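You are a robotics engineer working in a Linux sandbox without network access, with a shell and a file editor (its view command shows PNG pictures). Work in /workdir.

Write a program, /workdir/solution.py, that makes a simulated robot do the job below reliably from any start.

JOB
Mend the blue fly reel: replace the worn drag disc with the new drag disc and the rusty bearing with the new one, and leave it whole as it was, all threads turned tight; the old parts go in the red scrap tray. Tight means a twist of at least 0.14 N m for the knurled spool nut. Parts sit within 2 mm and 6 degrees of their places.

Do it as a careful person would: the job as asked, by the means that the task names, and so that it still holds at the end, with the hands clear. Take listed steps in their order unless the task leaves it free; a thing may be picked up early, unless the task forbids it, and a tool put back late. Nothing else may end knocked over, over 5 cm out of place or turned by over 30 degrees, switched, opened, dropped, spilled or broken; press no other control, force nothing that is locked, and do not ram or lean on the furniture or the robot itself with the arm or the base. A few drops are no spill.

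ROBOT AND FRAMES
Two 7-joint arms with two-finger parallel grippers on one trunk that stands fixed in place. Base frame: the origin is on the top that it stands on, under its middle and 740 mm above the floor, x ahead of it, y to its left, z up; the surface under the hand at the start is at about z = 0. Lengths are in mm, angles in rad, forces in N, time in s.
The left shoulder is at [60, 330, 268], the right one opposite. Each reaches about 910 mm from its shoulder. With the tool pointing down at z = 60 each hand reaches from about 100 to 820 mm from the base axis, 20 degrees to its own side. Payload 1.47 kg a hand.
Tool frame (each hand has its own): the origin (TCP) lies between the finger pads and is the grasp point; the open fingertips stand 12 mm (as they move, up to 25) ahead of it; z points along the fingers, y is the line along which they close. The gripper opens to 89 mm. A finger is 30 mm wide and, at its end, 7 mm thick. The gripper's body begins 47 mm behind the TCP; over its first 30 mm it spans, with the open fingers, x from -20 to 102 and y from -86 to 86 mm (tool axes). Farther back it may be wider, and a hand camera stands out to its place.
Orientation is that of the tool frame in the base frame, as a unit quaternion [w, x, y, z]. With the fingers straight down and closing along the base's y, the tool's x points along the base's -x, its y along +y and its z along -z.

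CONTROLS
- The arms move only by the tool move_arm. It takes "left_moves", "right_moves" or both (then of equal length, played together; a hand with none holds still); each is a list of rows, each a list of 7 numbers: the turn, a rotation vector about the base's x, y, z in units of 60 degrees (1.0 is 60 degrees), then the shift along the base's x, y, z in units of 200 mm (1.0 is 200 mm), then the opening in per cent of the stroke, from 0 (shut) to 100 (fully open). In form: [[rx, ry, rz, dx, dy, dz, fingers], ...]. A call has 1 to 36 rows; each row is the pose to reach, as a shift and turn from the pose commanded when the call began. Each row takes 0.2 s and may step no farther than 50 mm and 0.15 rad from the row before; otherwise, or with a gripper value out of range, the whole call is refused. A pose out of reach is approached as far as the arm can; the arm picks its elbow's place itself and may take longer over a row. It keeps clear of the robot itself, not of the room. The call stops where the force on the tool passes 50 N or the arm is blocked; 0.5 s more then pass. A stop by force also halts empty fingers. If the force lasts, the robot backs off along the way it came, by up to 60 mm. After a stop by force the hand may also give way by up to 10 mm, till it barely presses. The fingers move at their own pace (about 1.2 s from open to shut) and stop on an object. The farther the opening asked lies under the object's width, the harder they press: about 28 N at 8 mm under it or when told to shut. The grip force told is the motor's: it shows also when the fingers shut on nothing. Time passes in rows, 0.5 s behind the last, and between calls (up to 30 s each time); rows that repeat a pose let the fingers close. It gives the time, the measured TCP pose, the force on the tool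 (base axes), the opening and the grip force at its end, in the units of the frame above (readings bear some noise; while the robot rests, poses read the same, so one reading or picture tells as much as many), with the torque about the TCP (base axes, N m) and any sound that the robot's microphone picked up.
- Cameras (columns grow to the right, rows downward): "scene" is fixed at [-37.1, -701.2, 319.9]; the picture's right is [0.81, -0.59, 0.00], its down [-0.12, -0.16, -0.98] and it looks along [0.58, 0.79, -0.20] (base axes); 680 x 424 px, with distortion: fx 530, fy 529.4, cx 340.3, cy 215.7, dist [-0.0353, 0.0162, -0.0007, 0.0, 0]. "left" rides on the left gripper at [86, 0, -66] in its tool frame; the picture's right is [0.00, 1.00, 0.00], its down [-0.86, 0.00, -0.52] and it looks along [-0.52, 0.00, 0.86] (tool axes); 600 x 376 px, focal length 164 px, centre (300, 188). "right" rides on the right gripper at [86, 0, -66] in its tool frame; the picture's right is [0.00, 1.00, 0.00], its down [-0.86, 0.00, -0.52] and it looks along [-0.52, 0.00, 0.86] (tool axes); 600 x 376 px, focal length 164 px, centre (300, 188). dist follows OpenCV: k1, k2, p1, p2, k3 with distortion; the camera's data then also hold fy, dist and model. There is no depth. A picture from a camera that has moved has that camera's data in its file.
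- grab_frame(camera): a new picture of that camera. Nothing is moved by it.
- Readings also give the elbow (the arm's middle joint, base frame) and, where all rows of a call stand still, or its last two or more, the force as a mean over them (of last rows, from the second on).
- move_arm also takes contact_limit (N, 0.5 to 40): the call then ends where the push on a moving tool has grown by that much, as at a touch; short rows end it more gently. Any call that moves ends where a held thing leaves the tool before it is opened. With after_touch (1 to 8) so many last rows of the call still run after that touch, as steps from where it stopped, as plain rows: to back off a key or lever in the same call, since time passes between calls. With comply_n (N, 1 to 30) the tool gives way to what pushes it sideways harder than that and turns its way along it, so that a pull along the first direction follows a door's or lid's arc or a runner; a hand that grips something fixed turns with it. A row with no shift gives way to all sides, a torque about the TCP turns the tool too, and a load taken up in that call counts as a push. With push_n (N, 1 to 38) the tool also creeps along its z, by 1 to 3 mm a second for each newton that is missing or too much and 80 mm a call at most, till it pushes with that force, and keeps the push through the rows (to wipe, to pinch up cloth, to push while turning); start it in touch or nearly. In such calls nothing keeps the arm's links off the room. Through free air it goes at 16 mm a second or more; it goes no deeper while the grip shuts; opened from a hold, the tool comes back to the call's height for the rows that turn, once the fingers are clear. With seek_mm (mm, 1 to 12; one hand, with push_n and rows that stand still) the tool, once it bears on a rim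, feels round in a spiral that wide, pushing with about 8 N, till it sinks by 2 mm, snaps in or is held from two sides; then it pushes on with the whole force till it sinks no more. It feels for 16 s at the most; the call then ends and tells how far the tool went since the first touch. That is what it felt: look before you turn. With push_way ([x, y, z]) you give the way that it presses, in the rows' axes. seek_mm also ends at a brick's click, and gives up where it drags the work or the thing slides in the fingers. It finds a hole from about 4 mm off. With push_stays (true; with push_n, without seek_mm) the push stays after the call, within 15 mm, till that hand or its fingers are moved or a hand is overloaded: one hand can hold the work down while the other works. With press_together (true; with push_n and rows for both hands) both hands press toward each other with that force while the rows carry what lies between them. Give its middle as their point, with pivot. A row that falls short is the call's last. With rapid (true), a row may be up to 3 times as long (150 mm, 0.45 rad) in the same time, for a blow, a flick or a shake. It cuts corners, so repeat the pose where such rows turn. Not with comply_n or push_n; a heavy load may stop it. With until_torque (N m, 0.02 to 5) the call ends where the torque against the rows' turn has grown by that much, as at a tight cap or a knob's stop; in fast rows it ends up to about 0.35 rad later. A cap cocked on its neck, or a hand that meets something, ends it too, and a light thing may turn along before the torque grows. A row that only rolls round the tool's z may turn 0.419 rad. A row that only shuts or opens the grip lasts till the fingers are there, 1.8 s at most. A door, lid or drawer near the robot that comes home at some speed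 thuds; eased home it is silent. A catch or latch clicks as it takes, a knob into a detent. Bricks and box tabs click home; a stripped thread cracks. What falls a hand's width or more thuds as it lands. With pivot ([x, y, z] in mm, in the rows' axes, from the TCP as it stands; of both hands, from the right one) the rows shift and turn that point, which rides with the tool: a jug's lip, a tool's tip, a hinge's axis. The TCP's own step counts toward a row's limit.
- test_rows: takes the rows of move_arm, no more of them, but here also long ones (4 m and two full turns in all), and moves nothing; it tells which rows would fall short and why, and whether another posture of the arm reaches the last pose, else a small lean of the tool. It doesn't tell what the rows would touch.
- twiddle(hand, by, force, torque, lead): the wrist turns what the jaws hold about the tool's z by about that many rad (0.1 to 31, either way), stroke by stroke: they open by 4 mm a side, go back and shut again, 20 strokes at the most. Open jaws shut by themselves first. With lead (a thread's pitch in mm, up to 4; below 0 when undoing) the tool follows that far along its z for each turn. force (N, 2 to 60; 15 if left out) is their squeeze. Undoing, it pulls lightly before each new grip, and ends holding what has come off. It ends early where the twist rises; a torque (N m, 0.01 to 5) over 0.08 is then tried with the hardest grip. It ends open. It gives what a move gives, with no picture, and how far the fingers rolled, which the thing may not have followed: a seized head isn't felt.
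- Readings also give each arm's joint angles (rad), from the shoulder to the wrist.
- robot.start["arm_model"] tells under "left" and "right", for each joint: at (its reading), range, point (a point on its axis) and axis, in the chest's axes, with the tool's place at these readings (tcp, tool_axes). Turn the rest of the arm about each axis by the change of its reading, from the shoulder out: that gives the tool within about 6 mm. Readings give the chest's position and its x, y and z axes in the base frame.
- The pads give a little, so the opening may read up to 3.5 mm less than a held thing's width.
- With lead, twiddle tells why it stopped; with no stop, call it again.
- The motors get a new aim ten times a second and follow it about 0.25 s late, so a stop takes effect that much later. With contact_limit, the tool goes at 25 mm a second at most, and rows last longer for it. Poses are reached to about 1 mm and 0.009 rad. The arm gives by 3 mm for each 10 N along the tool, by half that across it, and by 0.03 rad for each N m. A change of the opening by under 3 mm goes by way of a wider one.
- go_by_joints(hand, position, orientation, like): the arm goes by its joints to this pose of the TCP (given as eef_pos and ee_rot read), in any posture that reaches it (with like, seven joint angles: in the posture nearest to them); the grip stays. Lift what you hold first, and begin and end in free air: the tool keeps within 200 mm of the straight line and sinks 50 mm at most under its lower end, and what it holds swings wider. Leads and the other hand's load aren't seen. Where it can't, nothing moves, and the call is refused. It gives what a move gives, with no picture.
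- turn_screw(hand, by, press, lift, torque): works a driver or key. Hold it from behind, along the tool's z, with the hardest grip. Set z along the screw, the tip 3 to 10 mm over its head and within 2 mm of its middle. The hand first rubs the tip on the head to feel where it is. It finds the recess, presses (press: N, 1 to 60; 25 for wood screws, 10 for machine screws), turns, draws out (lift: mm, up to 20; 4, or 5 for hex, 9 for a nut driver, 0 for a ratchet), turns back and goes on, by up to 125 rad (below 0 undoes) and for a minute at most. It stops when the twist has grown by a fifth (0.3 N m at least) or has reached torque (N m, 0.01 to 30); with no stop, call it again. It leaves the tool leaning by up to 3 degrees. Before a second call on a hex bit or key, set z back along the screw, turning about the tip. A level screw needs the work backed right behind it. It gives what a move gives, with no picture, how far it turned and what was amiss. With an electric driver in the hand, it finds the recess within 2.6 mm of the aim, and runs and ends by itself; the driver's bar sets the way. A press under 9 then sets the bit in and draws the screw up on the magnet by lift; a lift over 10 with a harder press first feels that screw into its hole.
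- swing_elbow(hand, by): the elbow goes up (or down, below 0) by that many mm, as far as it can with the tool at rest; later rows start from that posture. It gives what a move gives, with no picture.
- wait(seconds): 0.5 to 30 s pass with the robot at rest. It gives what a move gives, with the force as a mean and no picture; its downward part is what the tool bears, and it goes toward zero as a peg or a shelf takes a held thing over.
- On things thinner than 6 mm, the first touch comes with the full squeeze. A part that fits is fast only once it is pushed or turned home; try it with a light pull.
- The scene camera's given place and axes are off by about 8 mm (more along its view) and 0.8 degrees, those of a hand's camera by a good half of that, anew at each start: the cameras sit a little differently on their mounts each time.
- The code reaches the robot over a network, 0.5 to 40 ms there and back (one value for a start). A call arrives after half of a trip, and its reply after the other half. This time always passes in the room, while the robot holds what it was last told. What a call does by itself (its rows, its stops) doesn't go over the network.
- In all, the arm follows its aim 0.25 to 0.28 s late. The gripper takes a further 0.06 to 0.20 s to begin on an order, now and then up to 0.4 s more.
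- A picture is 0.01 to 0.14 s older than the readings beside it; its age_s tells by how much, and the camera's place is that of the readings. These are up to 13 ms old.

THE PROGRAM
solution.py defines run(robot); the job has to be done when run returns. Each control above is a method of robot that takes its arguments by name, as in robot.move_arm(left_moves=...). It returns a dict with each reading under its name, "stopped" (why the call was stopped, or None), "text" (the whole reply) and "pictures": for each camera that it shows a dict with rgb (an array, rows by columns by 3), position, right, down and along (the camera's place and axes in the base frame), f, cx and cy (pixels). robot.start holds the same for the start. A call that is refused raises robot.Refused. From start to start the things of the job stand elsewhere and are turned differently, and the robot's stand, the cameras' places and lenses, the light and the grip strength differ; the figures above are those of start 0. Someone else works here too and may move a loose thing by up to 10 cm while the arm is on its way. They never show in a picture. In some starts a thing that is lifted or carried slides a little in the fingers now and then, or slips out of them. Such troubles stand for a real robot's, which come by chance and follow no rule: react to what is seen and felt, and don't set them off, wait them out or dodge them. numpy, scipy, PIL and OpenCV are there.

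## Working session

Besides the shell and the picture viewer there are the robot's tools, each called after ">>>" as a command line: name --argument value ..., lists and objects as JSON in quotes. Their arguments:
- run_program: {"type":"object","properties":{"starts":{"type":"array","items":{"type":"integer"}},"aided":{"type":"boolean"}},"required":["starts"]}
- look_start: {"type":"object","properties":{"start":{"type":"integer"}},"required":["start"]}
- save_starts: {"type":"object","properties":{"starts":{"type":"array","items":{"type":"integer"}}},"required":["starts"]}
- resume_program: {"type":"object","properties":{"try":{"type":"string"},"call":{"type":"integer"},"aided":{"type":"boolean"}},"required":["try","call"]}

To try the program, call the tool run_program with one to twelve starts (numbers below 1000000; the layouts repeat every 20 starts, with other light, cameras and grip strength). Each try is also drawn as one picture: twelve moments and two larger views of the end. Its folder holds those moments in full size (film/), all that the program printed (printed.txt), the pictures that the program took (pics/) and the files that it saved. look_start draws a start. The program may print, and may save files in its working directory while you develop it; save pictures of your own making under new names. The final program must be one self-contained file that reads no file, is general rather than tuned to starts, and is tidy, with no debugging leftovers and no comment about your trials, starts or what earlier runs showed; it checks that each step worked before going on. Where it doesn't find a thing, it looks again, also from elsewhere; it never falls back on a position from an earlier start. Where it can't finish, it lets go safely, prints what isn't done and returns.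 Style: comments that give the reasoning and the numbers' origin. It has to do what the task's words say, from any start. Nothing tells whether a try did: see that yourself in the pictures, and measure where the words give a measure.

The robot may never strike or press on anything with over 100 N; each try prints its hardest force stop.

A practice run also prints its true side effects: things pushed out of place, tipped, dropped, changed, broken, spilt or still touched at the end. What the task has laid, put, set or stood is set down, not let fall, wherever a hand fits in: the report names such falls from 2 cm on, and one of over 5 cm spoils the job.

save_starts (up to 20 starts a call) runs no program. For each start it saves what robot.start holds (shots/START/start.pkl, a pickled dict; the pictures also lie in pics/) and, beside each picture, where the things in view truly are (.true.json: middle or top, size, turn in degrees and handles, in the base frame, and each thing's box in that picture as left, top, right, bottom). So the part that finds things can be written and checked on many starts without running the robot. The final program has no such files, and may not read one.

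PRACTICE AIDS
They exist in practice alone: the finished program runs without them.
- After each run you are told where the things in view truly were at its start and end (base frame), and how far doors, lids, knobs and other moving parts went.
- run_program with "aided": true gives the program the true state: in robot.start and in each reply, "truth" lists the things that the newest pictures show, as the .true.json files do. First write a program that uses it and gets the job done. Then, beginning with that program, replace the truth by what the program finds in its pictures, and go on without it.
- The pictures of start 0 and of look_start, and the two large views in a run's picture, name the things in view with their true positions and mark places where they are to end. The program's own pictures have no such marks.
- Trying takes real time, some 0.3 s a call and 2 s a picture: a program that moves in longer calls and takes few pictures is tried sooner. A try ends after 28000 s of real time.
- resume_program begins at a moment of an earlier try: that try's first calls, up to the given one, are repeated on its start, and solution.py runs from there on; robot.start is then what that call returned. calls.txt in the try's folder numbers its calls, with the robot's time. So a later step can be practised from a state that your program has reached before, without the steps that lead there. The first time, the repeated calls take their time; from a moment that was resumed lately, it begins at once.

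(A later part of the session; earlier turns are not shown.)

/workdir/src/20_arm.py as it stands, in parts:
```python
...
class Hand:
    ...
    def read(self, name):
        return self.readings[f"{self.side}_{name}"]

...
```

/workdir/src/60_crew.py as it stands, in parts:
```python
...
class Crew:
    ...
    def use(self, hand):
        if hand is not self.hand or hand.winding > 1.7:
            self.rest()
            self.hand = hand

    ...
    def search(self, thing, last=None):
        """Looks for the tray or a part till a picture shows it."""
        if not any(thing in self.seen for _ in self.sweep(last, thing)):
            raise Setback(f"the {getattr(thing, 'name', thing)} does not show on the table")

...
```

>>> run_program --starts '[140,141,143,146,147,151,152,153,154,155,156,158]' --aided true

```text
start 140: the program ran to its end; ended at 1363 s after 652 calls; force stops 0; side effects: none; picture: runs/032_start140/film.png
truly, at the start (base frame, mm): new drag disc middle [364.0, -241.0, 5.0], turned -158.0 degrees; new bearing middle [354.0, 125.0, 4.0], turned -43.0 degrees; reel spool middle [348.0, 0.0, 52.0], turned -90.0 degrees; knurled spool nut middle [348.0, 0.0, 72.0], turned -90.0 degrees; red scrap tray top [448.0, 300.0, 4.0], turned -93.0 degrees; reel leaflet middle [598.0, -26.0, 133.0], turned -80.0 degrees; scrap tray middle [448.0, 300.0, 11.0], turned -93.0 degrees
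truly, at the end (base frame, mm): new drag disc middle [348.0, 0.0, 30.0], turned -90.0 degrees; clutch plate middle [348.0, 0.0, 40.0], turned -89.0 degrees; new bearing middle [348.0, 0.0, 49.0], turned -43.0 degrees; reel spool middle [348.0, 0.0, 52.0], turned -89.0 degrees; knurled spool nut middle [348.0, 0.0, 72.0], turned -15.0 degrees; worn drag disc middle [451.0, 316.0, 9.0], turned -77.0 degrees; rusty bearing middle [447.0, 266.0, 8.0], turned -75.0 degrees; red scrap tray top [448.0, 300.0, 4.0], turned -93.0 degrees
Trying again: the new drag disc has left the fingers.
Trying again: the spool has left the fingers.
Trying again: the spool nut has left the fingers.
The reel is mended and the old parts are in the tray.

start 141: the program ran to its end; ended at 1391 s after 679 calls; force stops 0; side effects: none; picture: runs/032_start141/film.png
truly, at the start (base frame, mm): new drag disc middle [225.0, -166.0, 5.0], turned -175.0 degrees; new bearing middle [218.0, -255.0, 4.0], turned -37.0 degrees; reel spool middle [248.0, 0.0, 52.0], turned -90.0 degrees; knurled spool nut middle [248.0, 0.0, 72.0], turned -90.0 degrees; red scrap tray top [348.0, 300.0, 4.0], turned -93.0 degrees; reel leaflet middle [499.0, -112.0, 133.0], turned -80.0 degrees; scrap tray middle [348.0, 300.0, 11.0], turned -93.0 degrees; reel oil bottle middle [578.0, -520.0, 48.0], turned -90.0 degrees
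truly, at the end (base frame, mm): reel spool middle [248.0, 0.0, 52.0], turned -88.0 degrees; knurled spool nut middle [248.0, 0.0, 72.0], turned -155.0 degrees; worn drag disc middle [349.0, 316.0, 9.0], turned -33.0 degrees; rusty bearing middle [348.0, 264.0, 8.0], turned -75.0 degrees; red scrap tray top [348.0, 300.0, 4.0], turned -93.0 degrees
Trying again: the spool nut has left the fingers.
Trying again: the new bearing has left the fingers.
Trying again: the spool has left the fingers.
Trying again: the spool nut has left the fingers.
The reel is mended and the old parts are in the tray.

start 143: the program ran to its end; ended at 2783 s after 1274 calls; force stops 0; side effects: none; picture: runs/032_start143/film.png
truly, at the start (base frame, mm): new drag disc middle [19.0, -103.0, 5.0], turned -53.0 degrees; new bearing middle [57.0, -206.0, 4.0], turned -110.0 degrees; reel spool middle [148.0, 0.0, 52.0], turned -90.0 degrees; knurled spool nut middle [148.0, 0.0, 72.0], turned -90.0 degrees; red scrap tray top [248.0, 300.0, 4.0], turned -93.0 degrees; reel leaflet middle [416.0, -17.0, 133.0], turned -101.0 degrees; scrap tray middle [248.0, 300.0, 11.0], turned -93.0 degrees
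truly, at the end (base frame, mm): reel spool middle [148.0, 0.0, 52.0], turned -90.0 degrees; knurled spool nut middle [148.0, 0.0, 72.0], turned -151.0 degrees; worn drag disc middle [249.0, 317.0, 9.0], turned 90.0 degrees; rusty bearing middle [246.0, 265.0, 8.0], turned 92.0 degrees; red scrap tray top [248.0, 300.0, 4.0], turned -93.0 degrees
Trying again: the new drag disc has left the fingers.
Trying again: the clutch plate has left the fingers.
Trying again: the new bearing has left the fingers.
Trying again: the spool has left the fingers.
Trying again: the fingers met something on their way down.
Trying again: the spool nut has left the fingers.
The reel is mended and the old parts are in the tray.

start 146: the program ran to its end; ended at 1884 s after 902 calls; force stops 1, the hardest at 50 N; side effects: none; picture: runs/032_start146/film.png
truly, at the start (base frame, mm): new drag disc middle [153.0, -232.0, 5.0], turned -149.0 degrees; new bearing middle [258.0, -230.0, 4.0], turned -36.0 degrees; reel spool middle [148.0, -50.0, 52.0], turned -90.0 degrees; knurled spool nut middle [148.0, -50.0, 72.0], turned -90.0 degrees; red scrap tray top [248.0, 250.0, 4.0], turned -93.0 degrees; reel leaflet middle [401.0, -141.0, 133.0], turned -92.0 degrees; reel oil bottle middle [478.0, -570.0, 48.0], turned -90.0 degrees; reel cleaner bottle middle [498.0, -660.0, 70.0], turned -90.0 degrees; scrap tray middle [248.0, 250.0, 11.0], turned -93.0 degrees
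truly, at the end (base frame, mm): new drag disc middle [362.0, -467.0, 5.0], turned -46.0 degrees; clutch plate middle [440.0, 180.0, 6.0], turned -22.0 degrees; new bearing middle [184.0, 50.0, 4.0], turned 39.0 degrees; reel spool middle [211.0, 101.0, 24.0], turned -89.0 degrees; knurled spool nut middle [360.0, 190.0, 6.0], turned -60.0 degrees; worn drag disc middle [248.0, 267.0, 9.0], turned 75.0 degrees; rusty bearing middle [246.0, 217.0, 8.0], turned 76.0 degrees; red scrap tray top [248.0, 250.0, 4.0], turned -93.0 degrees; reel leaflet middle [401.0, -141.0, 133.0], turned -92.0 degrees
Trying again: the new bearing has left the fingers.
Trying again: the clutch plate has left the fingers.
Trying again: the new drag disc has left the fingers.
Trying again: the new bearing has left the fingers.
Trying again: the fingers did not close on the new bearing.
Trying again: the fingers did not close on the new bearing.
Trying again: the fingers did not close on the new bearing.
Trying again: the fingers did not close on the new bearing.
Trying again: the fingers did not close on the new bearing.
Stopped: no attempt with the new bearing worked. Not done: fit the new bearing, fit the spool, tighten the spool nut, turn back the spool.

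start 147: the program ran to its end; ended at 2534 s after 1452 calls; force stops 0; side effects: none; picture: runs/032_start147/film.png
truly, at the start (base frame, mm): new drag disc middle [692.0, -156.0, 5.0], turned -63.0 degrees; new bearing middle [682.0, 201.0, 4.0], turned 44.0 degrees; reel spool middle [500.0, 48.0, 52.0], turned 0.0 degrees; knurled spool nut middle [500.0, 48.0, 72.0], turned 0.0 degrees; red scrap tray top [200.0, 148.0, 4.0], turned -3.0 degrees; reel leaflet middle [529.0, 353.0, 133.0], turned -2.0 degrees; scrap tray middle [200.0, 148.0, 11.0], turned -3.0 degrees
truly, at the end (base frame, mm): new drag disc middle [350.0, 145.0, 5.0], turned 106.0 degrees; clutch plate middle [351.0, 52.0, 6.0], turned -85.0 degrees; new bearing middle [466.0, 44.0, 29.0], turned 24.0 degrees; reel spool middle [508.0, -95.0, 24.0], turned -14.0 degrees; knurled spool nut middle [387.0, -63.0, 6.0], turned 122.0 degrees; worn drag disc middle [184.0, 152.0, 9.0], turned 5.0 degrees; rusty bearing middle [233.0, 146.0, 8.0], turned 140.0 degrees; red scrap tray top [200.0, 148.0, 4.0], turned -3.0 degrees; scrap tray middle [200.0, 148.0, 11.0], turned -3.0 degrees; reel leaflet middle [529.0, 353.0, 133.0], turned -2.0 degrees
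Trying again: the spool nut has left the fingers.
Trying again: the fingers met something on their way down.
Trying again: the spool has left the fingers.
Trying again: the rusty bearing has left the fingers.
Trying again: the clutch plate has left the fingers.
Trying again: the worn drag disc has left the fingers.
Trying again: the new drag disc has left the fingers.
Trying again: the clutch plate has left the fingers.
Trying again: the new bearing has left the fingers.
Trying again: the clutch plate has left the fingers.
Trying again: the new drag disc has left the fingers.
Trying again: the fingers met something on their way down.
Trying again: the left hand was held up on its way.
Trying again: the left hand was held up on its way.
Trying again: the left hand was held up on its way.
Trying again: the left hand was held up on its way.
Trying again: the left hand was held up on its way.
Stopped: no attempt with the new drag disc worked. Not done: fit the new bearing, fit the spool, tighten the spool nut, turn back the spool.
The hand could not be cleared: the left hand was held up on its way.

start 151: the program ran to its end; ended at 1295 s after 608 calls; force stops 0; side effects: none; picture: runs/032_start151/film.png
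truly, at the start (base frame, mm): new drag disc middle [351.0, -136.0, 5.0], turned -100.0 degrees; new bearing middle [228.0, -153.0, 4.0], turned -62.0 degrees; reel spool middle [248.0, 50.0, 52.0], turned -90.0 degrees; knurled spool nut middle [248.0, 50.0, 72.0], turned -90.0 degrees; red scrap tray top [348.0, 350.0, 4.0], turned -93.0 degrees; reel leaflet middle [531.0, 12.0, 133.0], turned -86.0 degrees; scrap tray middle [348.0, 350.0, 11.0], turned -93.0 degrees
truly, at the end (base frame, mm): new drag disc middle [248.0, 50.0, 30.0], turned -90.0 degrees; clutch plate middle [248.0, 50.0, 40.0], turned -88.0 degrees; new bearing middle [248.0, 50.0, 49.0], turned -60.0 degrees; reel spool middle [248.0, 50.0, 52.0], turned -91.0 degrees; knurled spool nut middle [248.0, 50.0, 72.0], turned 74.0 degrees; worn drag disc middle [349.0, 334.0, 9.0], turned -90.0 degrees; rusty bearing middle [351.0, 384.0, 8.0], turned -75.0 degrees; red scrap tray top [348.0, 350.0, 4.0], turned -93.0 degrees
Trying again: the spool has left the fingers.
Trying again: the spool nut has left the fingers.
The reel is mended and the old parts are in the tray.

start 152: the program ran to its end; ended at 1439 s after 663 calls; force stops 0; side effects: none; picture: runs/032_start152/film.png
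truly, at the start (base frame, mm): new drag disc middle [199.0, -222.0, 5.0], turned -25.0 degrees; new bearing middle [347.0, -189.0, 4.0], turned 65.0 degrees; reel spool middle [248.0, -50.0, 52.0], turned -90.0 degrees; knurled spool nut middle [248.0, -50.0, 72.0], turned -90.0 degrees; red scrap tray top [348.0, 250.0, 4.0], turned -93.0 degrees; reel leaflet middle [554.0, -131.0, 133.0], turned -91.0 degrees; scrap tray middle [348.0, 250.0, 11.0], turned -93.0 degrees
truly, at the end (base frame, mm): reel spool middle [248.0, -50.0, 52.0], turned -89.0 degrees; knurled spool nut middle [248.0, -50.0, 72.0], turned -119.0 degrees; worn drag disc middle [351.0, 267.0, 9.0], turned -74.0 degrees; rusty bearing middle [345.0, 216.0, 8.0], turned -180.0 degrees; red scrap tray top [348.0, 250.0, 4.0], turned -93.0 degrees
Trying again: the new bearing has left the fingers.
Trying again: the spool has left the fingers.
Trying again: the fingers met something on their way down.
Trying again: the spool nut has left the fingers.
The reel is mended and the old parts are in the tray.

start 153: the program ran to its end; ended at 1400 s after 678 calls; force stops 0; side effects: none; picture: runs/032_start153/film.png
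truly, at the start (base frame, mm): new drag disc middle [212.0, -322.0, 5.0], turned 73.0 degrees; new bearing middle [165.0, -64.0, 4.0], turned -71.0 degrees; reel spool middle [248.0, -150.0, 52.0], turned -90.0 degrees; knurled spool nut middle [248.0, -150.0, 72.0], turned -90.0 degrees; red scrap tray top [348.0, 150.0, 4.0], turned -93.0 degrees; reel leaflet middle [513.0, -190.0, 133.0], turned -80.0 degrees; scrap tray middle [348.0, 150.0, 11.0], turned -93.0 degrees; reel oil bottle middle [578.0, -670.0, 48.0], turned -90.0 degrees
truly, at the end (base frame, mm): reel spool middle [248.0, -150.0, 52.0], turned -91.0 degrees; knurled spool nut middle [248.0, -150.0, 72.0], turned -47.0 degrees; worn drag disc middle [349.0, 166.0, 9.0], turned -150.0 degrees; rusty bearing middle [347.0, 115.0, 8.0], turned 168.0 degrees; red scrap tray top [348.0, 150.0, 4.0], turned -93.0 degrees; reel leaflet middle [513.0, -190.0, 133.0], turned -80.0 degrees
Trying again: the clutch plate has left the fingers.
Trying again: the new bearing has left the fingers.
Trying again: the spool has left the fingers.
Trying again: the spool nut has left the fingers.
The reel is mended and the old parts are in the tray.

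start 154: the program ran to its end; ended at 1141 s after 502 calls; force stops 0; side effects: none; picture: runs/032_start154/film.png
truly, at the start (base frame, mm): new drag disc middle [224.0, -193.0, 5.0], turned -60.0 degrees; new bearing middle [315.0, -126.0, 4.0], turned 175.0 degrees; reel spool middle [248.0, 0.0, 52.0], turned -90.0 degrees; knurled spool nut middle [248.0, 0.0, 72.0], turned -90.0 degrees; red scrap tray top [348.0, 300.0, 4.0], turned -93.0 degrees; reel leaflet middle [526.0, -29.0, 133.0], turned -96.0 degrees; scrap tray middle [348.0, 300.0, 11.0], turned -93.0 degrees
truly, at the end (base frame, mm): reel spool middle [248.0, 0.0, 52.0], turned -89.0 degrees; knurled spool nut middle [248.0, 0.0, 72.0], turned 61.0 degrees; worn drag disc middle [350.0, 316.0, 9.0], turned -33.0 degrees; rusty bearing middle [346.0, 264.0, 8.0], turned -76.0 degrees; red scrap tray top [348.0, 300.0, 4.0], turned -93.0 degrees
Trying again: the spool has left the fingers.
Trying again: the spool nut has left the fingers.
The reel is mended and the old parts are in the tray.

start 155: the program ran to its end; ended at 1615 s after 754 calls; force stops 0; side effects: none; picture: runs/032_start155/film.png
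truly, at the start (base frame, mm): new drag disc middle [420.0, -309.0, 5.0], turned -50.0 degrees; new bearing middle [450.0, -232.0, 4.0], turned 90.0 degrees; reel spool middle [298.0, -100.0, 52.0], turned -90.0 degrees; knurled spool nut middle [298.0, -100.0, 72.0], turned -90.0 degrees; red scrap tray top [398.0, 200.0, 4.0], turned -93.0 degrees; reel leaflet middle [596.0, -151.0, 133.0], turned -88.0 degrees; scrap tray middle [398.0, 200.0, 11.0], turned -93.0 degrees
truly, at the end (base frame, mm): reel spool middle [298.0, -100.0, 52.0], turned -89.0 degrees; knurled spool nut middle [298.0, -100.0, 72.0], turned -33.0 degrees; worn drag disc middle [399.0, 217.0, 9.0], turned -30.0 degrees; rusty bearing middle [397.0, 167.0, 8.0], turned 0.0 degrees; red scrap tray top [398.0, 200.0, 4.0], turned -93.0 degrees
Trying again: the new bearing has left the fingers.
Trying again: the spool has left the fingers.
Trying again: the spool nut has left the fingers.
The reel is mended and the old parts are in the tray.

start 156: the program ran to its end; ended at 1119 s after 489 calls; force stops 0; side effects: none; picture: runs/032_start156/film.png
truly, at the start (base frame, mm): new drag disc middle [259.0, -218.0, 5.0], turned 1.0 degrees; new bearing middle [447.0, -222.0, 4.0], turned 113.0 degrees; reel spool middle [298.0, -50.0, 52.0], turned -90.0 degrees; knurled spool nut middle [298.0, -50.0, 72.0], turned -90.0 degrees; red scrap tray top [398.0, 250.0, 4.0], turned -93.0 degrees; scrap tray middle [398.0, 250.0, 11.0], turned -93.0 degrees; reel leaflet middle [606.0, -21.0, 133.0], turned -88.0 degrees
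truly, at the end (base frame, mm): reel spool middle [298.0, -50.0, 52.0], turned -89.0 degrees; knurled spool nut middle [298.0, -50.0, 72.0], turned 22.0 degrees; worn drag disc middle [401.0, 266.0, 9.0], turned -90.0 degrees; rusty bearing middle [398.0, 217.0, 8.0], turned 0.0 degrees; red scrap tray top [398.0, 250.0, 4.0], turned -93.0 degrees
Trying again: the spool has left the fingers.
Trying again: the spool nut has left the fingers.
The reel is mended and the old parts are in the tray.

start 158: the program ran to its end; ended at 3158 s after 1599 calls; force stops 0; side effects: none; picture: runs/032_start158/film.png
truly, at the start (base frame, mm): new bearing middle [215.0, -99.0, 4.0], turned -77.0 degrees; reel spool middle [198.0, 50.0, 52.0], turned -90.0 degrees; knurled spool nut middle [198.0, 50.0, 72.0], turned -90.0 degrees; red scrap tray top [298.0, 350.0, 4.0], turned -93.0 degrees; reel leaflet middle [446.0, -48.0, 133.0], turned -101.0 degrees; scrap tray middle [298.0, 350.0, 11.0], turned -93.0 degrees
truly, at the end (base frame, mm): reel spool middle [198.0, 50.0, 52.0], turned -89.0 degrees; knurled spool nut middle [198.0, 50.0, 72.0], turned 131.0 degrees; worn drag disc middle [296.0, 332.0, 9.0], turned 79.0 degrees; rusty bearing middle [303.0, 384.0, 8.0], turned -75.0 degrees; red scrap tray top [298.0, 350.0, 4.0], turned -93.0 degrees
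Trying again: the clutch plate has left the fingers.
Trying again: the worn drag disc has left the fingers.
Trying again: the new drag disc has left the fingers.
Trying again: the clutch plate has left the fingers.
Trying again: the new bearing has left the fingers.
Trying again: the fingers did not close on the new bearing.
Trying again: the spool has left the fingers.
Trying again: the spool nut has left the fingers.
The reel is mended and the old parts are in the tray.
```

```bash
cd /workdir; dev/rl 032.146 | head -50; grep -E "passed its limit" runs/032_start146/log.txt | cut -c1-200;  dev/rl 032.147 | tail -12; grep -B2 "held up" runs/032_start147/log.txt | grep " \. " | sed -E 's/; the commanded.*//' | cut -c1-260 | head -4
```

```text
== 032.146
291 DROP new bearing at d=35 ('-> d=39',[165,-14,29],[25,32],'tilt',0)
317  L 0 n6 m 0.35 [166,-14.3,31] tilt 19 dir -78 TRUE [165,-14,29] t0 err 2.4
336 DROP clutch plate at d=13 ('-> d=24',[172,-54,48],[32,65],'tilt',25)
336 !! lay_aside ('the clutch plate has left the fingers')
362  L 1 n6 m 0.51 [174.5,-53.5,44] tilt 25 dir 168 TRUE [172,-54,48] t25 err 1.2
367 GRIP #0 m -49 (best -49) [160.4,-50.6,74.4] h-192 rel -116 lean 0 -> 24 w19 clear 6.9
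411  L 2 n6 m 0.85 [440.4,180.7,1] tilt 2 dir -31 TRUE [440,180,6] t0 err 1.1
440  L 3 n6 m 0.32 [166.4,-13.7,28.4] tilt 11 dir -38 TRUE [165,-14,29] t0 err 1.5
458 DROP new drag disc at d=47 ('-> d=104',[142,54,11],[-1,24],'tilt',164)
458 !! lay_aside ('the new drag disc has left the fingers')
486  L 4 n6 m 0.76 [143,54.9,10.4] tilt 165 dir -94 TRUE [142,54,11] t164 err 1.6
517  L 5 n6 m 0.66 [141.9,54.7,10.7] tilt 166 dir -83 TRUE [142,54,11] t164 err 0.8
521 GRIP #0 m -122 (best -122) [139.7,49.2,31.5] h67 rel -11 lean 40 -> -40 w50 clear 1.2
568  L 6 n6 m 0.32 [360.9,-445.9,26.4] tilt 88 dir 105 TRUE [360,-447,25] t90 err 2.1
573 GRIP #0 m -24 (best -24) [358.8,-437.8,38] h-75 rel -56 lean 10 -> -44 w50 clear 11.2
613  L 7 n6 m 0.73 [361.9,-465.9,7.2] tilt 8 dir 53 TRUE [362,-467,5] t0 err 2.7
641  L 8 n6 m 0.42 [164.9,-14.1,30.1] tilt 16 dir -112 TRUE [165,-14,29] t0 err 1.3
646 GRIP #0 m -27 (best -27) [164.8,-14.2,52.5] h-22 rel -94 lean 0 -> 0 w22 clear 2.5
655 !! salvage ('the new bearing has left the fingers')
681  L 9 n6 m 0.59 [183.3,50.6,4] tilt 171 dir 79 TRUE [184,50,4] t180 err 1
709  L 10 n6 m 0.74 [183.6,50.3,4] tilt 175 dir 22 TRUE [184,50,4] t180 err 0.6
713 GRIP #0 m -133 (best -133) [181.9,37.8,35.7] h82 rel 11 lean -10 -> -12 w22 clear 1
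723 !! salvage ('did not close on the new bearing')
751  L 11 n6 m 0.68 [183.6,50.3,3.8] tilt 178 dir 25 TRUE [184,50,4] t180 err 0.7
755 GRIP #0 m -169 (best -169) [179.6,44.6,37.2] h55 rel -17 lean -20 -> -22 w22 clear 0.2
767 !! salvage ('did not close on the new bearing')
795  L 12 n6 m 0.67 [183.4,50.2,3.8] tilt 177 dir 30 TRUE [184,50,4] t180 err 0.8
800 GRIP #0 m -163 (best -163) [180.9,40.9,35] h-105 rel -177 lean 10 -> 12 w22 clear 0.3
813 !! salvage ('did not close on the new bearing')
840  L 13 n6 m 0.79 [183.7,50.4,3.8] tilt 176 dir -2 TRUE [184,50,4] t180 err 0.6
843 GRIP #0 m -171 (best -171) [180,44.5,37.2] h238 rel 166 lean 20 -> 22 w22 clear 0.3
853 !! salvage ('did not close on the new bearing')
882  L 14 n6 m 0.76 [183.5,50.4,3.8] tilt 177 dir 66 TRUE [184,50,4] t180 err 0.7
886 GRIP #0 m -164 (best -164) [181.5,37.9,35.5] h81 rel 9 lean -10 -> -12 w22 clear 0.6
897 !! salvage ('did not close on the new bearing')
[652 1440]   . move_arm r right_m=7 contact=15 [167.5, -9.5, 73.4] h-22 F [1.8, 5.2, -1.6] g 9.1 el [-207.0, -205.0, 256.0] j [-0.3, -1.6, 1.4, 0.7] stopped in row 4 (right hand): the force on the too
1238  L 28 n6 m 0.19 [465.6,45,32.1] tilt 147 dir 13 TRUE [465,45,33] t26 err 1.3
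1266  L 29 n6 m 0.11 [472.9,-54.6,18.1] tilt 85 dir -53 TRUE [465,45,33] t26 err 101.2
1275  L 30 n1 m 0.22 [295.5,297.7,10.4] tilt 104 dir 49 TRUE [465,45,33] t26 err 305.2
1302  L 31 n6 m 0.10 [469.8,-58,15.4] tilt 85 dir -49 TRUE [465,45,33] t26 err 104.7
1330  L 32 n6 m 0.08 [481.5,5.4,36.6] tilt 110 dir 70 TRUE [465,45,33] t26 err 43
1348 DROP new drag disc at d=2 ('-> d=4',[500,52,36],[24,48],'tilt',13)
1348 !! lay_aside ('the new drag disc has left the fingers')
1375  L 33 n6 m 0.65 [499.9,52.6,36.1] tilt 12 dir 87 TRUE [500,52,36] t13 err 0.7
1380 GRIP #0 m -28 (best -28) [497.9,50.8,55.2] h-138 rel -106 lean 20 -> 12 w50 clear 1
1383 !! salvage ('met something on their way down')
1410  L 34 n6 m 0.63 [499.9,52.3,36.2] tilt 11 dir 84 TRUE [500,52,36] t13 err 0.6
1413 GRIP #0 m -27 (best -27) [497.8,50.6,55.4] h39 rel 72 lean -20 -> -12 w50 clear 1.2
[1432 2520]   . move_arm l left_mo=1 [347.1, 144.4, 123.2] h-89 F [-0.1, -0.8, -0.7] g 89.1 el [105.0, 378.0, 556.0] j [1.6, -0.3, -0.9, -0.6]  hardest press of base, trunk or arm so far: 42 N stops so far: 2
[1434 2521]   . move_arm l left_mo=17 [347.9, 144.8, 122.8] h-89 F [0.2, -0.2, 0.0] g 89.1 el [102.0, 385.0, 558.0] j [1.6, -0.3, -0.9, -0.6] stopped in row 2 (left hand): the arm was blocked (forearm on something outside)
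[1436 2522]   . move_arm l left_mo=1 [348.1, 145.2, 124.6] h-89 F [-0.6, -0.1, 0.4] g 89.1 el [102.0, 389.0, 555.0] j [1.6, -0.3, -0.9, -0.6]  the left forearm leant on something, up to 14 N hardest press of base, trunk or arm so far: 42 N stops so far: 3
[1438 2524]   . move_arm l left_mo=16 [348.9, 145.0, 124.7] h-91 F [-0.5, 0.1, 0.0] g 89.1 el [101.0, 389.0, 556.0] j [1.6, -0.3, -0.9, -0.6] stopped in row 3 (left hand): the arm was blocked (forearm on something outside)
```

```bash
cd /workdir; dev/seg 032_start147 1422 1433 330 | cut -c1-330; dev/seg 032_start146 644 655 200; echo; grep -l "leant on\|was blocked" runs/0[23]*/log.txt
```

```text
[1423 2503]   . l n20 [350.9, 149.6, 39.7] h12 F [0.1, -0.5, -0.5] g 50.4 el [104, 310, 563] j [1.4, -0, -0.8, 0.8]  hardest press of base, trunk or arm so far: 42 N stops so far: 2
[1424 2507]   . l n17 [350, 150.3, 41.2] h-89 F [0.1, 0.8, -1.1] g 50.4 el [100, 275, 558] j [1.7, 0.1, -1, -0.8]  hardest press of base, trunk or arm so far: 42 N stops so far: 2
[1425 2508]   . l n1 contact=4 [350.1, 150.1, 38.6] h-89 F [-0.6, -0.5, 0.3] g 50.4 el [101, 272, 556] j [1.6, 0.1, -1, -0.8]  hardest press of base, trunk or arm so far: 42 N stops so far: 2
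[1426 2511]   . l n20 contact=3 [350.4, 149.5, 27.3] h-89 F [-0.4, -0.4, 0.7] g 50.4 el [99, 255, 554] j [1.6, 0.2, -1, -0.8] STOP 10: contact; the commanded pose now lies on the row's line, as far along as the tool got hardest press of base, trunk or arm so far: 42 N stops so far: 2
[1427 2512]   . l n1 [350.6, 149.4, 27.3] h-89 F [-0.1, 0.1, -0.6] g 58.5 el [100, 250, 554] j [1.6, 0.2, -1, -0.9]  hardest press of base, trunk or arm so far: 42 N stops so far: 2
[1428 2514]   . l n5 contact=10 [347.9, 141.6, 71.3] h-89 F [-0.7, 0.5, -0.6] g 58.5 el [105, 313, 563] j [1.6, -0.1, -1, -0.7]  hardest press of base, trunk or arm so far: 42 N stops so far: 2
[1430 2518]   . l n5 contact=15 [347.4, 143.4, 113.4] h-89 F [0.8, 0.1, -0.1] g 58.5 el [105, 366, 559] j [1.6, -0.2, -1, -0.6]  hardest press of base, trunk or arm so far: 42 N stops so far: 2
[1431 2519]   . l n1 contact=20 [347.1, 144.4, 123.3] h-89 F [0.6, -0.4, 0.5] g 58.5 el [105, 378, 556] j [1.6, -0.3, -0.9, -0.6]  hardest press of base, trunk or arm so far: 42 N stops so far: 2
[1432 2520]   . l n1 [347.1, 144.4, 123.2] h-89 F [-0.1, -0.8, -0.7] g 89.1 el [105, 378, 556] j [1.6, -0.3, -0.9, -0.6]  hardest press of base, trunk or arm so far: 42 N stops so far: 2
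[644 1426]   . r n20 [163.1, -17, 330.2] h-9 F [0.3, -0.6, 0.3] g 88.8 el [-168, -174, 379] j [-0.5, -1.3, 0.8, 0.4] 
[645 1428]   . r n9 [165.5, -14.5, 117.6] h-22 F [0.4, -0.6, 1] g 88.8 el [-203, -192, 255] j [-0.3, -1.7, 1.2, 0.6] 
[646 1430]   . r n1 [165.5, -14.5, 117.7] h-22 F [0, -0.5, 0.1] g 28.0 el [-203, -192, 255] j [-0.3, -1.7, 1.2, 0.6] 
[646 1430] GRIP #0 merit -27 (best -27) [164.8, -14.2, 52.5] h-22 rel -94 lean 0 -> 0 w22 clear 2.5
[647 1431]   . r n1 [165.5, -14.5, 117.7] h-22 F [-0.2, -0.3, 0.3] g 28.0 el [-203, -192, 255] j [-0.3, -1.7, 1.2, 0.6] 
[648 1435]   . r n18 contact=6 [164.6, -13.2, 66.3] h-22 F [0.6, -0.5, 0.7] g 28.0 el [-209, -203, 255] j [-0.3, -1.6, 1.4, 0.7] 
[649 1436]   . r n5 contact=6 [164.4, -14.2, 53.8] h-22 F [0.1, 0, -0.7] g 28.0 el [-209, -207, 253] j [-0.2, -1.6, 1.4, 0.7] 
[650 1437]   . r n1 [165.3, -13.8, 52.9] h-22 F [-0.8, -0.3, 0.3] g 28.0 el [-211, -211, 253] j [-0.2, -1.6, 1.5, 0.7] 
[651 1439]   . r n1 [165.2, -13.8, 52.9] h-22 F [0.5, 0.5, -0.3] g 21.7 el [-211, -211, 253] j [-0.2, -1.6, 1.5, 0.7] 
[652 1440]   . r n7 contact=15 [167.5, -9.5, 73.4] h-22 F [1.8, 5.2, -1.6] g 9.1 el [-207, -205, 256] j [-0.3, -1.6, 1.4, 0.7] STOP 4: the force on the tool passed its limit at 50 N (the readings are 
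[653 1442]   . r n5 contact=15 [167, -9.8, 77] h-22 F [-0.4, 0.1, 5.5] g 7.9 el [-209, -201, 261] j [-0.3, -1.6, 1.4, 0.7] STOP 2: contact; the commanded pose now lies on the row's line, as far along 
[654 1444]   . r n4 contact=15 [164.6, -14.9, 112.8] h-22 F [0.3, 0.1, 0.7] g 8.5 el [-207, -196, 273] j [-0.3, -1.6, 1.3, 0.7]  stops so far: 1, the hardest at 50 N
[655 1445] !! salvage Setback('the new bearing has left the fingers')
[655 1445] !! retrieve Setback('the new bearing has left the fingers')
[655 1445] !! recover Setback('the new bearing has left the fingers')
[655 1445] RECOVER right new bearing
[655 1445] RETRIEVE right new bearing

runs/021_start1/log.txt
runs/021_start11/log.txt
runs/021_start12/log.txt
runs/021_start14/log.txt
runs/021_start15/log.txt
runs/021_start5/log.txt
runs/021_start8/log.txt
runs/032_start143/log.txt
runs/032_start147/log.txt
```

```bash
cd /workdir; python -c "
import cv2,glob
im=cv2.imread('runs/032_start147/film.png'); print(im.shape); h=im.shape[0]; cv2.imwrite('pics/t.png',im[int(h*0.6):])"
```

```text
(1000, 1280, 3)
```

View /workdir/pics/t.png

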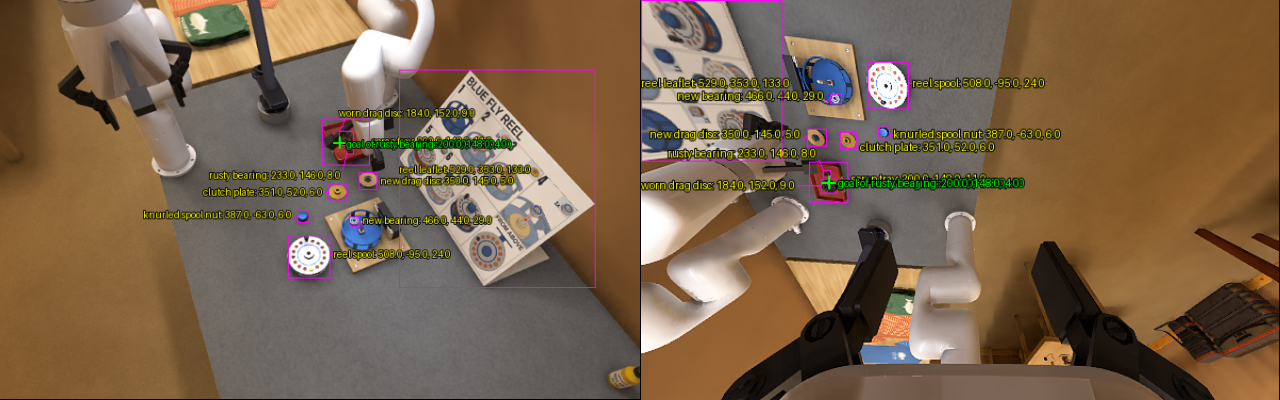

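```bash
cd /workdir; for r in 032_start143 032_start147 021_start1 021_start5; do echo == $r; grep -B1 -E "leant on|was blocked" runs/$r/log.txt | grep " \. " | sed -E 's/; the commanded pose is now the measured one//; s/F \[[^]]*\] //; s/\.0\b//g; s/move_arm //; s/hardest press.*//' | cut -c1-220 | head -6; done; python - <<'E'
import re,glob,numpy as np
for f in sorted(glob.glob('/workdir/runs/0[23][02345]_start*/log.txt')):
    t=open(f).read(); m=re.findall(r'REEL \[([-\d.]+), ([-\d.]+)\] ([-\d.]+)',t)
    if not m or abs(float(m[-1][2]))>45: continue
    e=np.array([[float(x) for x in k] for k in re.findall(r'\. \w+ l .* el \[([-\d.]+), ([-\d.]+), ([-\d.]+)\]',t)])
    print(f[14:-8],m[-1],'left elbow max y',e[e[:,1].argmax()],len(e))
E
```

```text
== 032_start143
[1151 2442]   . r right_m=11 contact=4 [179.7, 120, 36.4] h-141 g 28.2 el [274, -126, 294] j [0.6, 1.4, 1, -2.3] 
[1152 2445]   . r right_m=20 contact=3 [179.9, 121.5, 25.2] h-141 g 28.2 el [272, -123, 292] j [0.6, 1.4, 1, -2.3] stopped in row 11 (right hand): the force on the tool changed by as much as was asked; the commanded pose
== 032_start147
[1194 2109]   . l left_mo=12 [263.1, 93.9, 311.4] h-61 g 88.8 el [-36, 394, 542] j [0.7, -0.6, 0.2, -0.3] stopped in row 12 (left hand): the arm was blocked (forearm on something outside) the left forearm leant on someth
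[1196 2110]   . l left_mo=10 [269.5, 100.7, 310.9] h-59 g 88.8 el [-38, 394, 543] j [0.6, -0.6, 0.1, -0.3] stopped in row 3 (left hand): the arm was blocked (forearm on something outside) the left forearm leant on someth
[1198 2113]   . l left_mo=10 [513.6, 18.4, 328.4] h-34 g 88.8 el [167, 262, 539] j [0.5, 0.3, 0.1, 0]  the left forearm leant on something, up to 15 N 
[1432 2520]   . l left_mo=1 [347.1, 144.4, 123.2] h-89 g 89.1 el [105, 378, 556] j [1.6, -0.3, -0.9, -0.6]  
[1434 2521]   . l left_mo=17 [347.9, 144.8, 122.8] h-89 g 89.1 el [102, 385, 558] j [1.6, -0.3, -0.9, -0.6] stopped in row 2 (left hand): the arm was blocked (forearm on something outside) the left forearm leant on somet
[1435 2522]   . l left_mo=1 contact=20 [348.1, 145.2, 124.6] h-89 g 89.1 el [102, 389, 555] j [1.6, -0.3, -0.9, -0.6]  the left forearm leant on something, up to 18 N 
== 021_start1
[69 106]   . r right_m=13 [277.2, 161.2, 111.3] h-180 g 27.5 el [109, -185, 529] j [1.3, 0.4, -0.2, -2] 
[72 110]   . r right_m=12 [274.9, 166, 112] h-178 g 27.5 el [282, -132, 313] j [0.7, 1.2, 0.2, -2.3]  the right forearm leant on something, up to 7 N
[73 115]   . r right_m=20 contact=4 [272.4, 174, 49] h-174 g 27.5 el [273, -124, 236] j [0.7, 1.5, 0.2, -2.3] stopped in row 20 (right hand): the arm was blocked (forearm on something outside) the right forearm leant on 
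[74 116]   . r right_m=2 [275.7, 163.1, 111.8] h-180 g 28.1 el [281, -137, 319] j [0.7, 1.2, 0.2, -2.3]  the right forearm leant on something, up to 11 N 
== 021_start5
[54 97]   . r right_m=10 [274.9, 179.7, 112.5] h180 g 27.4 el [310, -178, 320] j [0.4, 1.3, 0.9, -2.1] 
[55 102]   . r right_m=20 contact=4 [275, 179.6, 33.4] h180 g 27.4 el [309, -163, 277] j [0.5, 1.4, 0.8, -2.1]  the right forearm leant on something, up to 5 N
[56 103]   . r right_m=7 contact=4 [275.3, 180.4, 23.4] h180 g 27.4 el [302, -158, 266] j [0.5, 1.5, 0.8, -2.1] stopped in row 5 (right hand): the force on the tool changed by as much as was asked; the commanded pose now
[322 691]   . r right_m=3 [409, 149, 117.3] h150 g 18.5 el [208, -203, 490] j [0.6, 0.6, 0.4, -1.5] 
[323 694]   . r right_m=11 [409.4, 150.9, 82.2] h150 g 18.5 el [339, -252, 335] j [0.2, 1.2, 0.8, -2.1]  the right wrist leant on something, up to 9 N
[364 748]   . r right_m=3 [409.8, 149, 116.4] h150 g 19 el [213, -201, 491] j [0.6, 0.6, 0.4, -1.5] 
020_start41 ('247.64', '-0.36', '-0.0') left elbow max y [108. 465. 529.] 159
020_start46 ('148.47', '-50.59', '-0.1') left elbow max y [ -9. 546. 462.] 200
020_start55 ('298.03', '-99.42', '0.29') left elbow max y [ 71. 420. 549.] 90
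020_start58 ('198.28', '50.28', '0.41') left elbow max y [-46. 430. 526.] 75
020_start59 ('248.35', '-149.46', '0.49') left elbow max y [-19. 387. 549.] 160
020_start62 ('197.32', '-100.31', '-0.14') left elbow max y [-23. 395. 547.] 147
020_start64 ('297.67', '-0.63', '0.05') left elbow max y [ 88. 434. 547.] 109
020_start65 ('298.06', '0.44', '0.19') left elbow max y [-87. 385. 520.] 124
020_start71 ('247.89', '50.82', '0.59') left elbow max y [-26. 401. 544.] 9
022_start72 ('247.88', '-49.74', '-0.07') left elbow max y [ 49. 369. 562.] 122
022_start73 ('248.57', '-149.95', '-0.02') left elbow max y [233. 485. 454.] 743
022_start74 ('247.88', '0.34', '-0.31') left elbow max y [149. 488. 507.] 151
022_start75 ('298.62', '-100.22', '-0.04') left elbow max y [131. 340. 561.] 137
022_start76 ('298.3', '-49.31', '0.19') left elbow max y [ 44. 451. 538.] 246
022_start77 ('297.41', '49.71', '0.42') left elbow max y [110. 419. 549.] 152
022_start80 ('348.4', '-0.2', '0.19') left elbow max y [ 45. 547. 471.] 248
022_start81 ('248.55', '0.2', '-0.3') left elbow max y [184. 495. 485.] 266
022_start84 ('298.38', '-0.05', '-0.09') left elbow max y [168. 493. 498.] 313
022_start85 ('298.51', '-0.15', '0.27') left elbow max y [195. 561. 400.] 241
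022_start88 ('248.72', '-100.12', '-0.14') left elbow max y [ -6. 426. 541.] 296
022_start90 ('198.69', '-49.62', '0.03') left elbow max y [ 45. 353. 567.] 25
023_start100 ('348.32', '0.46', '0.1') left elbow max y [ 94. 393. 556.] 207
023_start101 ('248.5', '0.27', '0.58') left elbow max y [ 21. 377. 558.] 110
023_start102 ('198.1', '-100.59', '-0.28') left elbow max y [147. 584. 399.] 198
023_start103 ('148.33', '0.25', '-0.21') left elbow max y [ 55. 421. 553.] 85
023_start104 ('298.12', '0.42', '0.11') left elbow max y [148. 509. 488.] 121
023_start105 ('298.67', '-0.16', '0.19') left elbow max y [ 51. 371. 564.] 107
023_start106 ('147.25', '-49.43', '0.04') left elbow max y [-30. 605. 344.] 455
023_start108 ('247.43', '-100.22', '-0.6') left elbow max y [ -3. 412. 546.] 159
023_start110 ('197.24', '-49.77', '-0.25') left elbow max y [102. 457. 536.] 83
023_start118 ('197.31', '50.29', '0.22') left elbow max y [  1. 455. 532.] 197
024_start111 ('247.68', '49.87', '-0.02') left elbow max y [ 41. 614. 356.] 444
024_start112 ('247.82', '-50.29', '0.86') left elbow max y [-21. 452. 527.] 375
024_start113 ('247.36', '-149.45', '-0.11') left elbow max y [ 19. 359. 562.] 179
024_start114 ('247.44', '-0.03', '0.15') left elbow max y [157. 491. 501.] 143
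024_start115 ('298.56', '-99.84', '0.32') left elbow max y [-36. 476. 512.] 367
024_start116 ('298.12', '-49.29', '0.23') left elbow max y [ 45. 352. 563.] 110
024_start117 ('297.69', '50.62', '-0.21') left elbow max y [ 83. 628. 270.] 445
024_start119 ('247.39', '-150.07', '0.15') left elbow max y [ -1. 532. 477.] 205
024_start122 ('198.51', '-100.44', '0.44') left elbow max y [ 19. 412. 551.] 332
024_start126 ('147.09', '-50.42', '-0.15') left elbow max y [230. 559. 340.] 259
024_start138 ('198.21', '50.33', '0.22') left elbow max y [ 96. 610. 360.] 130
025_start111 ('247.53', '49.94', '-0.18') left elbow max y [  3. 560. 449.] 352
025_start112 ('248.0', '-50.44', '0.49') left elbow max y [-26. 392. 545.] 108
025_start113 ('247.32', '-149.66', '-0.26') left elbow max y [ 41. 431. 546.] 466
025_start114 ('247.49', '-0.13', '-0.01') left elbow max y [159. 486. 502.] 168
025_start115 ('298.56', '-100.02', '0.01') left elbow max y [ -9. 456. 532.] 254
025_start116 ('298.13', '-49.35', '0.23') left elbow max y [ 44. 353. 566.] 71
025_start117 ('297.61', '50.62', '0.01') left elbow max y [ 52. 529. 489.] 459
025_start119 ('247.45', '-150.07', '0.18') left elbow max y [194. 495. 476.] 424
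025_start122 ('198.41', '-100.53', '0.2') left elbow max y [ 55. 486. 519.] 596
025_start123 ('148.13', '-0.41', '-0.03') left elbow max y [215. 492. 465.] 46
025_start126 ('147.17', '-50.3', '-0.07') left elbow max y [116. 622. 305.] 212
025_start138 ('198.26', '50.33', '0.2') left elbow max y [-42. 422. 531.] 225
030_start200 ('347.32', '0.1', '-0.18') left elbow max y [ 62. 368. 561.] 72
030_start201 ('247.54', '-0.04', '-0.08') left elbow max y [ 55. 384. 562.] 107
030_start202 ('198.49', '-99.89', '-0.4') left elbow max y [-10. 368. 554.] 193
030_start203 ('147.83', '-0.21', '0.21') left elbow max y [157. 490. 500.] 83
030_start204 ('298.29', '-0.56', '0.49') left elbow max y [ 58. 360. 565.] 127
030_start205 ('297.41', '0.34', '0.77') left elbow max y [ 46. 343. 563.] 118
030_start206 ('148.41', '-50.34', '0.12') left elbow max y [ -9. 440. 536.] 232
030_start208 ('247.54', '-100.53', '-0.48') left elbow max y [  2. 387. 554.] 156
030_start210 ('198.08', '-50.7', '-0.03') left elbow max y [ 24. 350. 563.] 185
030_start218 ('197.49', '50.13', '0.09') left elbow max y [ 85. 440. 542.] 182
032_start140 ('348.22', '0.18', '0.18') left elbow max y [ 55. 371. 564.] 123
032_start141 ('248.24', '0.37', '-0.42') left elbow max y [  6. 375. 558.] 226
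032_start143 ('148.29', '-0.18', '0.1') left elbow max y [ 47. 476. 529.] 180
032_start146 ('148.45', '-49.78', '-0.69') left elbow max y [197. 495. 473.] 227
032_start151 ('247.88', '50.2', '-0.39') left elbow max y [ 87. 479. 524.] 125
032_start152 ('247.44', '-49.82', '-0.17') left elbow max y [-35. 381. 549.] 231
032_start153 ('248.0', '-150.89', '0.06') left elbow max y [ 62. 388. 560.] 309
032_start154 ('248.56', '-0.15', '0.03') left elbow max y [102. 453. 535.] 207
032_start155 ('298.26', '-100.19', '0.43') left elbow max y [ 34. 438. 542.] 299
032_start156 ('298.31', '-49.79', '0.31') left elbow max y [ 45. 346. 564.] 244
032_start158 ('197.62', '50.17', '0.11') left elbow max y [225. 475. 470.] 541
```

```bash
cd /workdir; cat > dev/elb.py <<'E'
import re,glob,sys,numpy as np
import matplotlib; matplotlib.use('Agg'); import matplotlib.pyplot as plt
E
python -c "import matplotlib" 2>&1 | tail -1; cat > dev/elb.py <<'E'
import re,glob,sys,numpy as np
def rows(f):
    out=[]
    for l in open(f):
        m=re.search(r'^\[(\d+) \d+\]   \. (\w+) (.) .*?\[([-\d.]+), ([-\d.]+), ([-\d.]+)\] h([-\d]+) .* el \[([-\d.]+), ([-\d.]+), ([-\d.]+)\] j \[([-\d.]+), ([-\d.]+), ([-\d.]+), ([-\d.]+)\]',l)
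        if m:
            s=1 if m[3]=='l' else -1; v=np.array([float(x) for x in m.groups()[3:]]); d=v[:2]-(60,330*s); r=np.hypot(*d); e=v[4:6]-(60,330*s)
            side=(d[0]*e[1]-d[1]*e[0])/r; rel=(np.radians(v[3])-np.arctan2(d[1],d[0])+np.pi)%(2*np.pi)-np.pi
            out.append((int(m[1]),s,r,v[2],rel,side,*v[4:]))
    return np.array(out)
if __name__=='__main__':
    A=np.vstack([rows(f) for f in glob.glob('/workdir/runs/03[02]_start*/log.txt')+glob.glob('/workdir/runs/02[35]_start*/log.txt')])
    for s in (1,-1):
        print('side',s,'elbow offset pct 2/50/98 by wrist')
        for a in np.arange(-3.25,3.2,0.5):
            m=(A[:,1]==s)&(A[:,4]>a)&(A[:,4]<a+.5)&(A[:,3]<200); print('%.1f:%s'%(a+.25,np.round(np.percentile(A[m,5],[2,50,98])).astype(int).tolist()),end=' ')
        print()
    for f in sorted(glob.glob('/workdir/runs/0[23][0234]_start*/log.txt')):
        m=re.findall(r'REEL \[([-\d.]+), ([-\d.]+)\] ([-\d.]+)',open(f).read())
        if m and abs(float(m[-1][2]))>45:
            a=rows(f); a=a[a[:,1]==1]; print(f[14:-8],m[-1][2],np.round(a[a[:,7].argmax()],1).tolist(),len(a))
E
python dev/elb.py
```

```text
ModuleNotFoundError: No module named 'matplotlib'
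side 1 elbow offset pct 2/50/98 by wrist
-3.0:[-151, -118, 150] -2.5:[-45, 9, 253] -2.0:[-27, 17, 231] -1.5:[-58, 19, 241] -1.0:[-69, 3, 165] -0.5:[-73, 9, 118] 0.0:[-87, 2, 123] 0.5:[-74, 6, 78] 1.0:[-166, 0, 97] 1.5:[-195, -2, 80] 2.0:[-212, -21, 59] 2.5:[-256, -4, 77] 3.0:[-205, 100, 209] 
side -1 elbow offset pct 2/50/98 by wrist
-3.0:[-146, -2, 243] -2.5:[-45, 13, 245] -2.0:[-94, 4, 233] -1.5:[-94, 17, 294] -1.0:[-97, 17, 215] -0.5:[-140, -13, 211] 0.0:[-159, -16, 202] 0.5:[-116, -6, 119] 1.0:[-197, -14, 97] 1.5:[-277, -3, 90] 2.0:[-185, -17, 96] 2.5:[-208, -15, 77] 3.0:[-181, -27, 139] 
020_start47 89.81 [2.0, 1.0, 325.4, 499.3, -2.7, -1.3, 15.0, 352.0, 564.0, 0.5, -0.3, 0.0, -2.7] 71
020_start49 89.65 [2.0, 1.0, 309.9, 500.7, -2.7, -10.8, -0.0, 347.0, 560.0, 0.4, -0.4, 0.1, -2.7] 9
023_start107 89.83 [249.0, 1.0, 522.2, 113.3, -1.3, 140.3, 258.0, 370.0, 488.0, -0.4, 0.7, 1.2, -0.8] 108
023_start109 90.36 [2.0, 1.0, 342.7, 500.5, -2.9, 9.8, 33.0, 347.0, 564.0, 0.4, -0.3, -0.1, -2.9] 9
024_start127 89.37 [598.0, 1.0, 280.3, 330.8, -0.0, -120.5, -112.0, 353.0, 512.0, 0.3, -0.8, 0.4, -0.3] 115
030_start207 89.9 [296.0, 1.0, 635.2, 26.7, 0.2, 79.5, 318.0, 358.0, 416.0, -0.2, 0.9, 0.6, 0.5] 76
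030_start209 89.41 [2.0, 1.0, 327.5, 499.6, -2.7, -6.0, 15.0, 347.0, 563.0, 0.4, -0.3, 0.1, -2.7] 9
032_start147 89.64 [1194.0, 1.0, 311.4, 311.4, -0.2, -31.0, -36.0, 394.0, 542.0, 0.7, -0.6, 0.2, -0.3] 217
```

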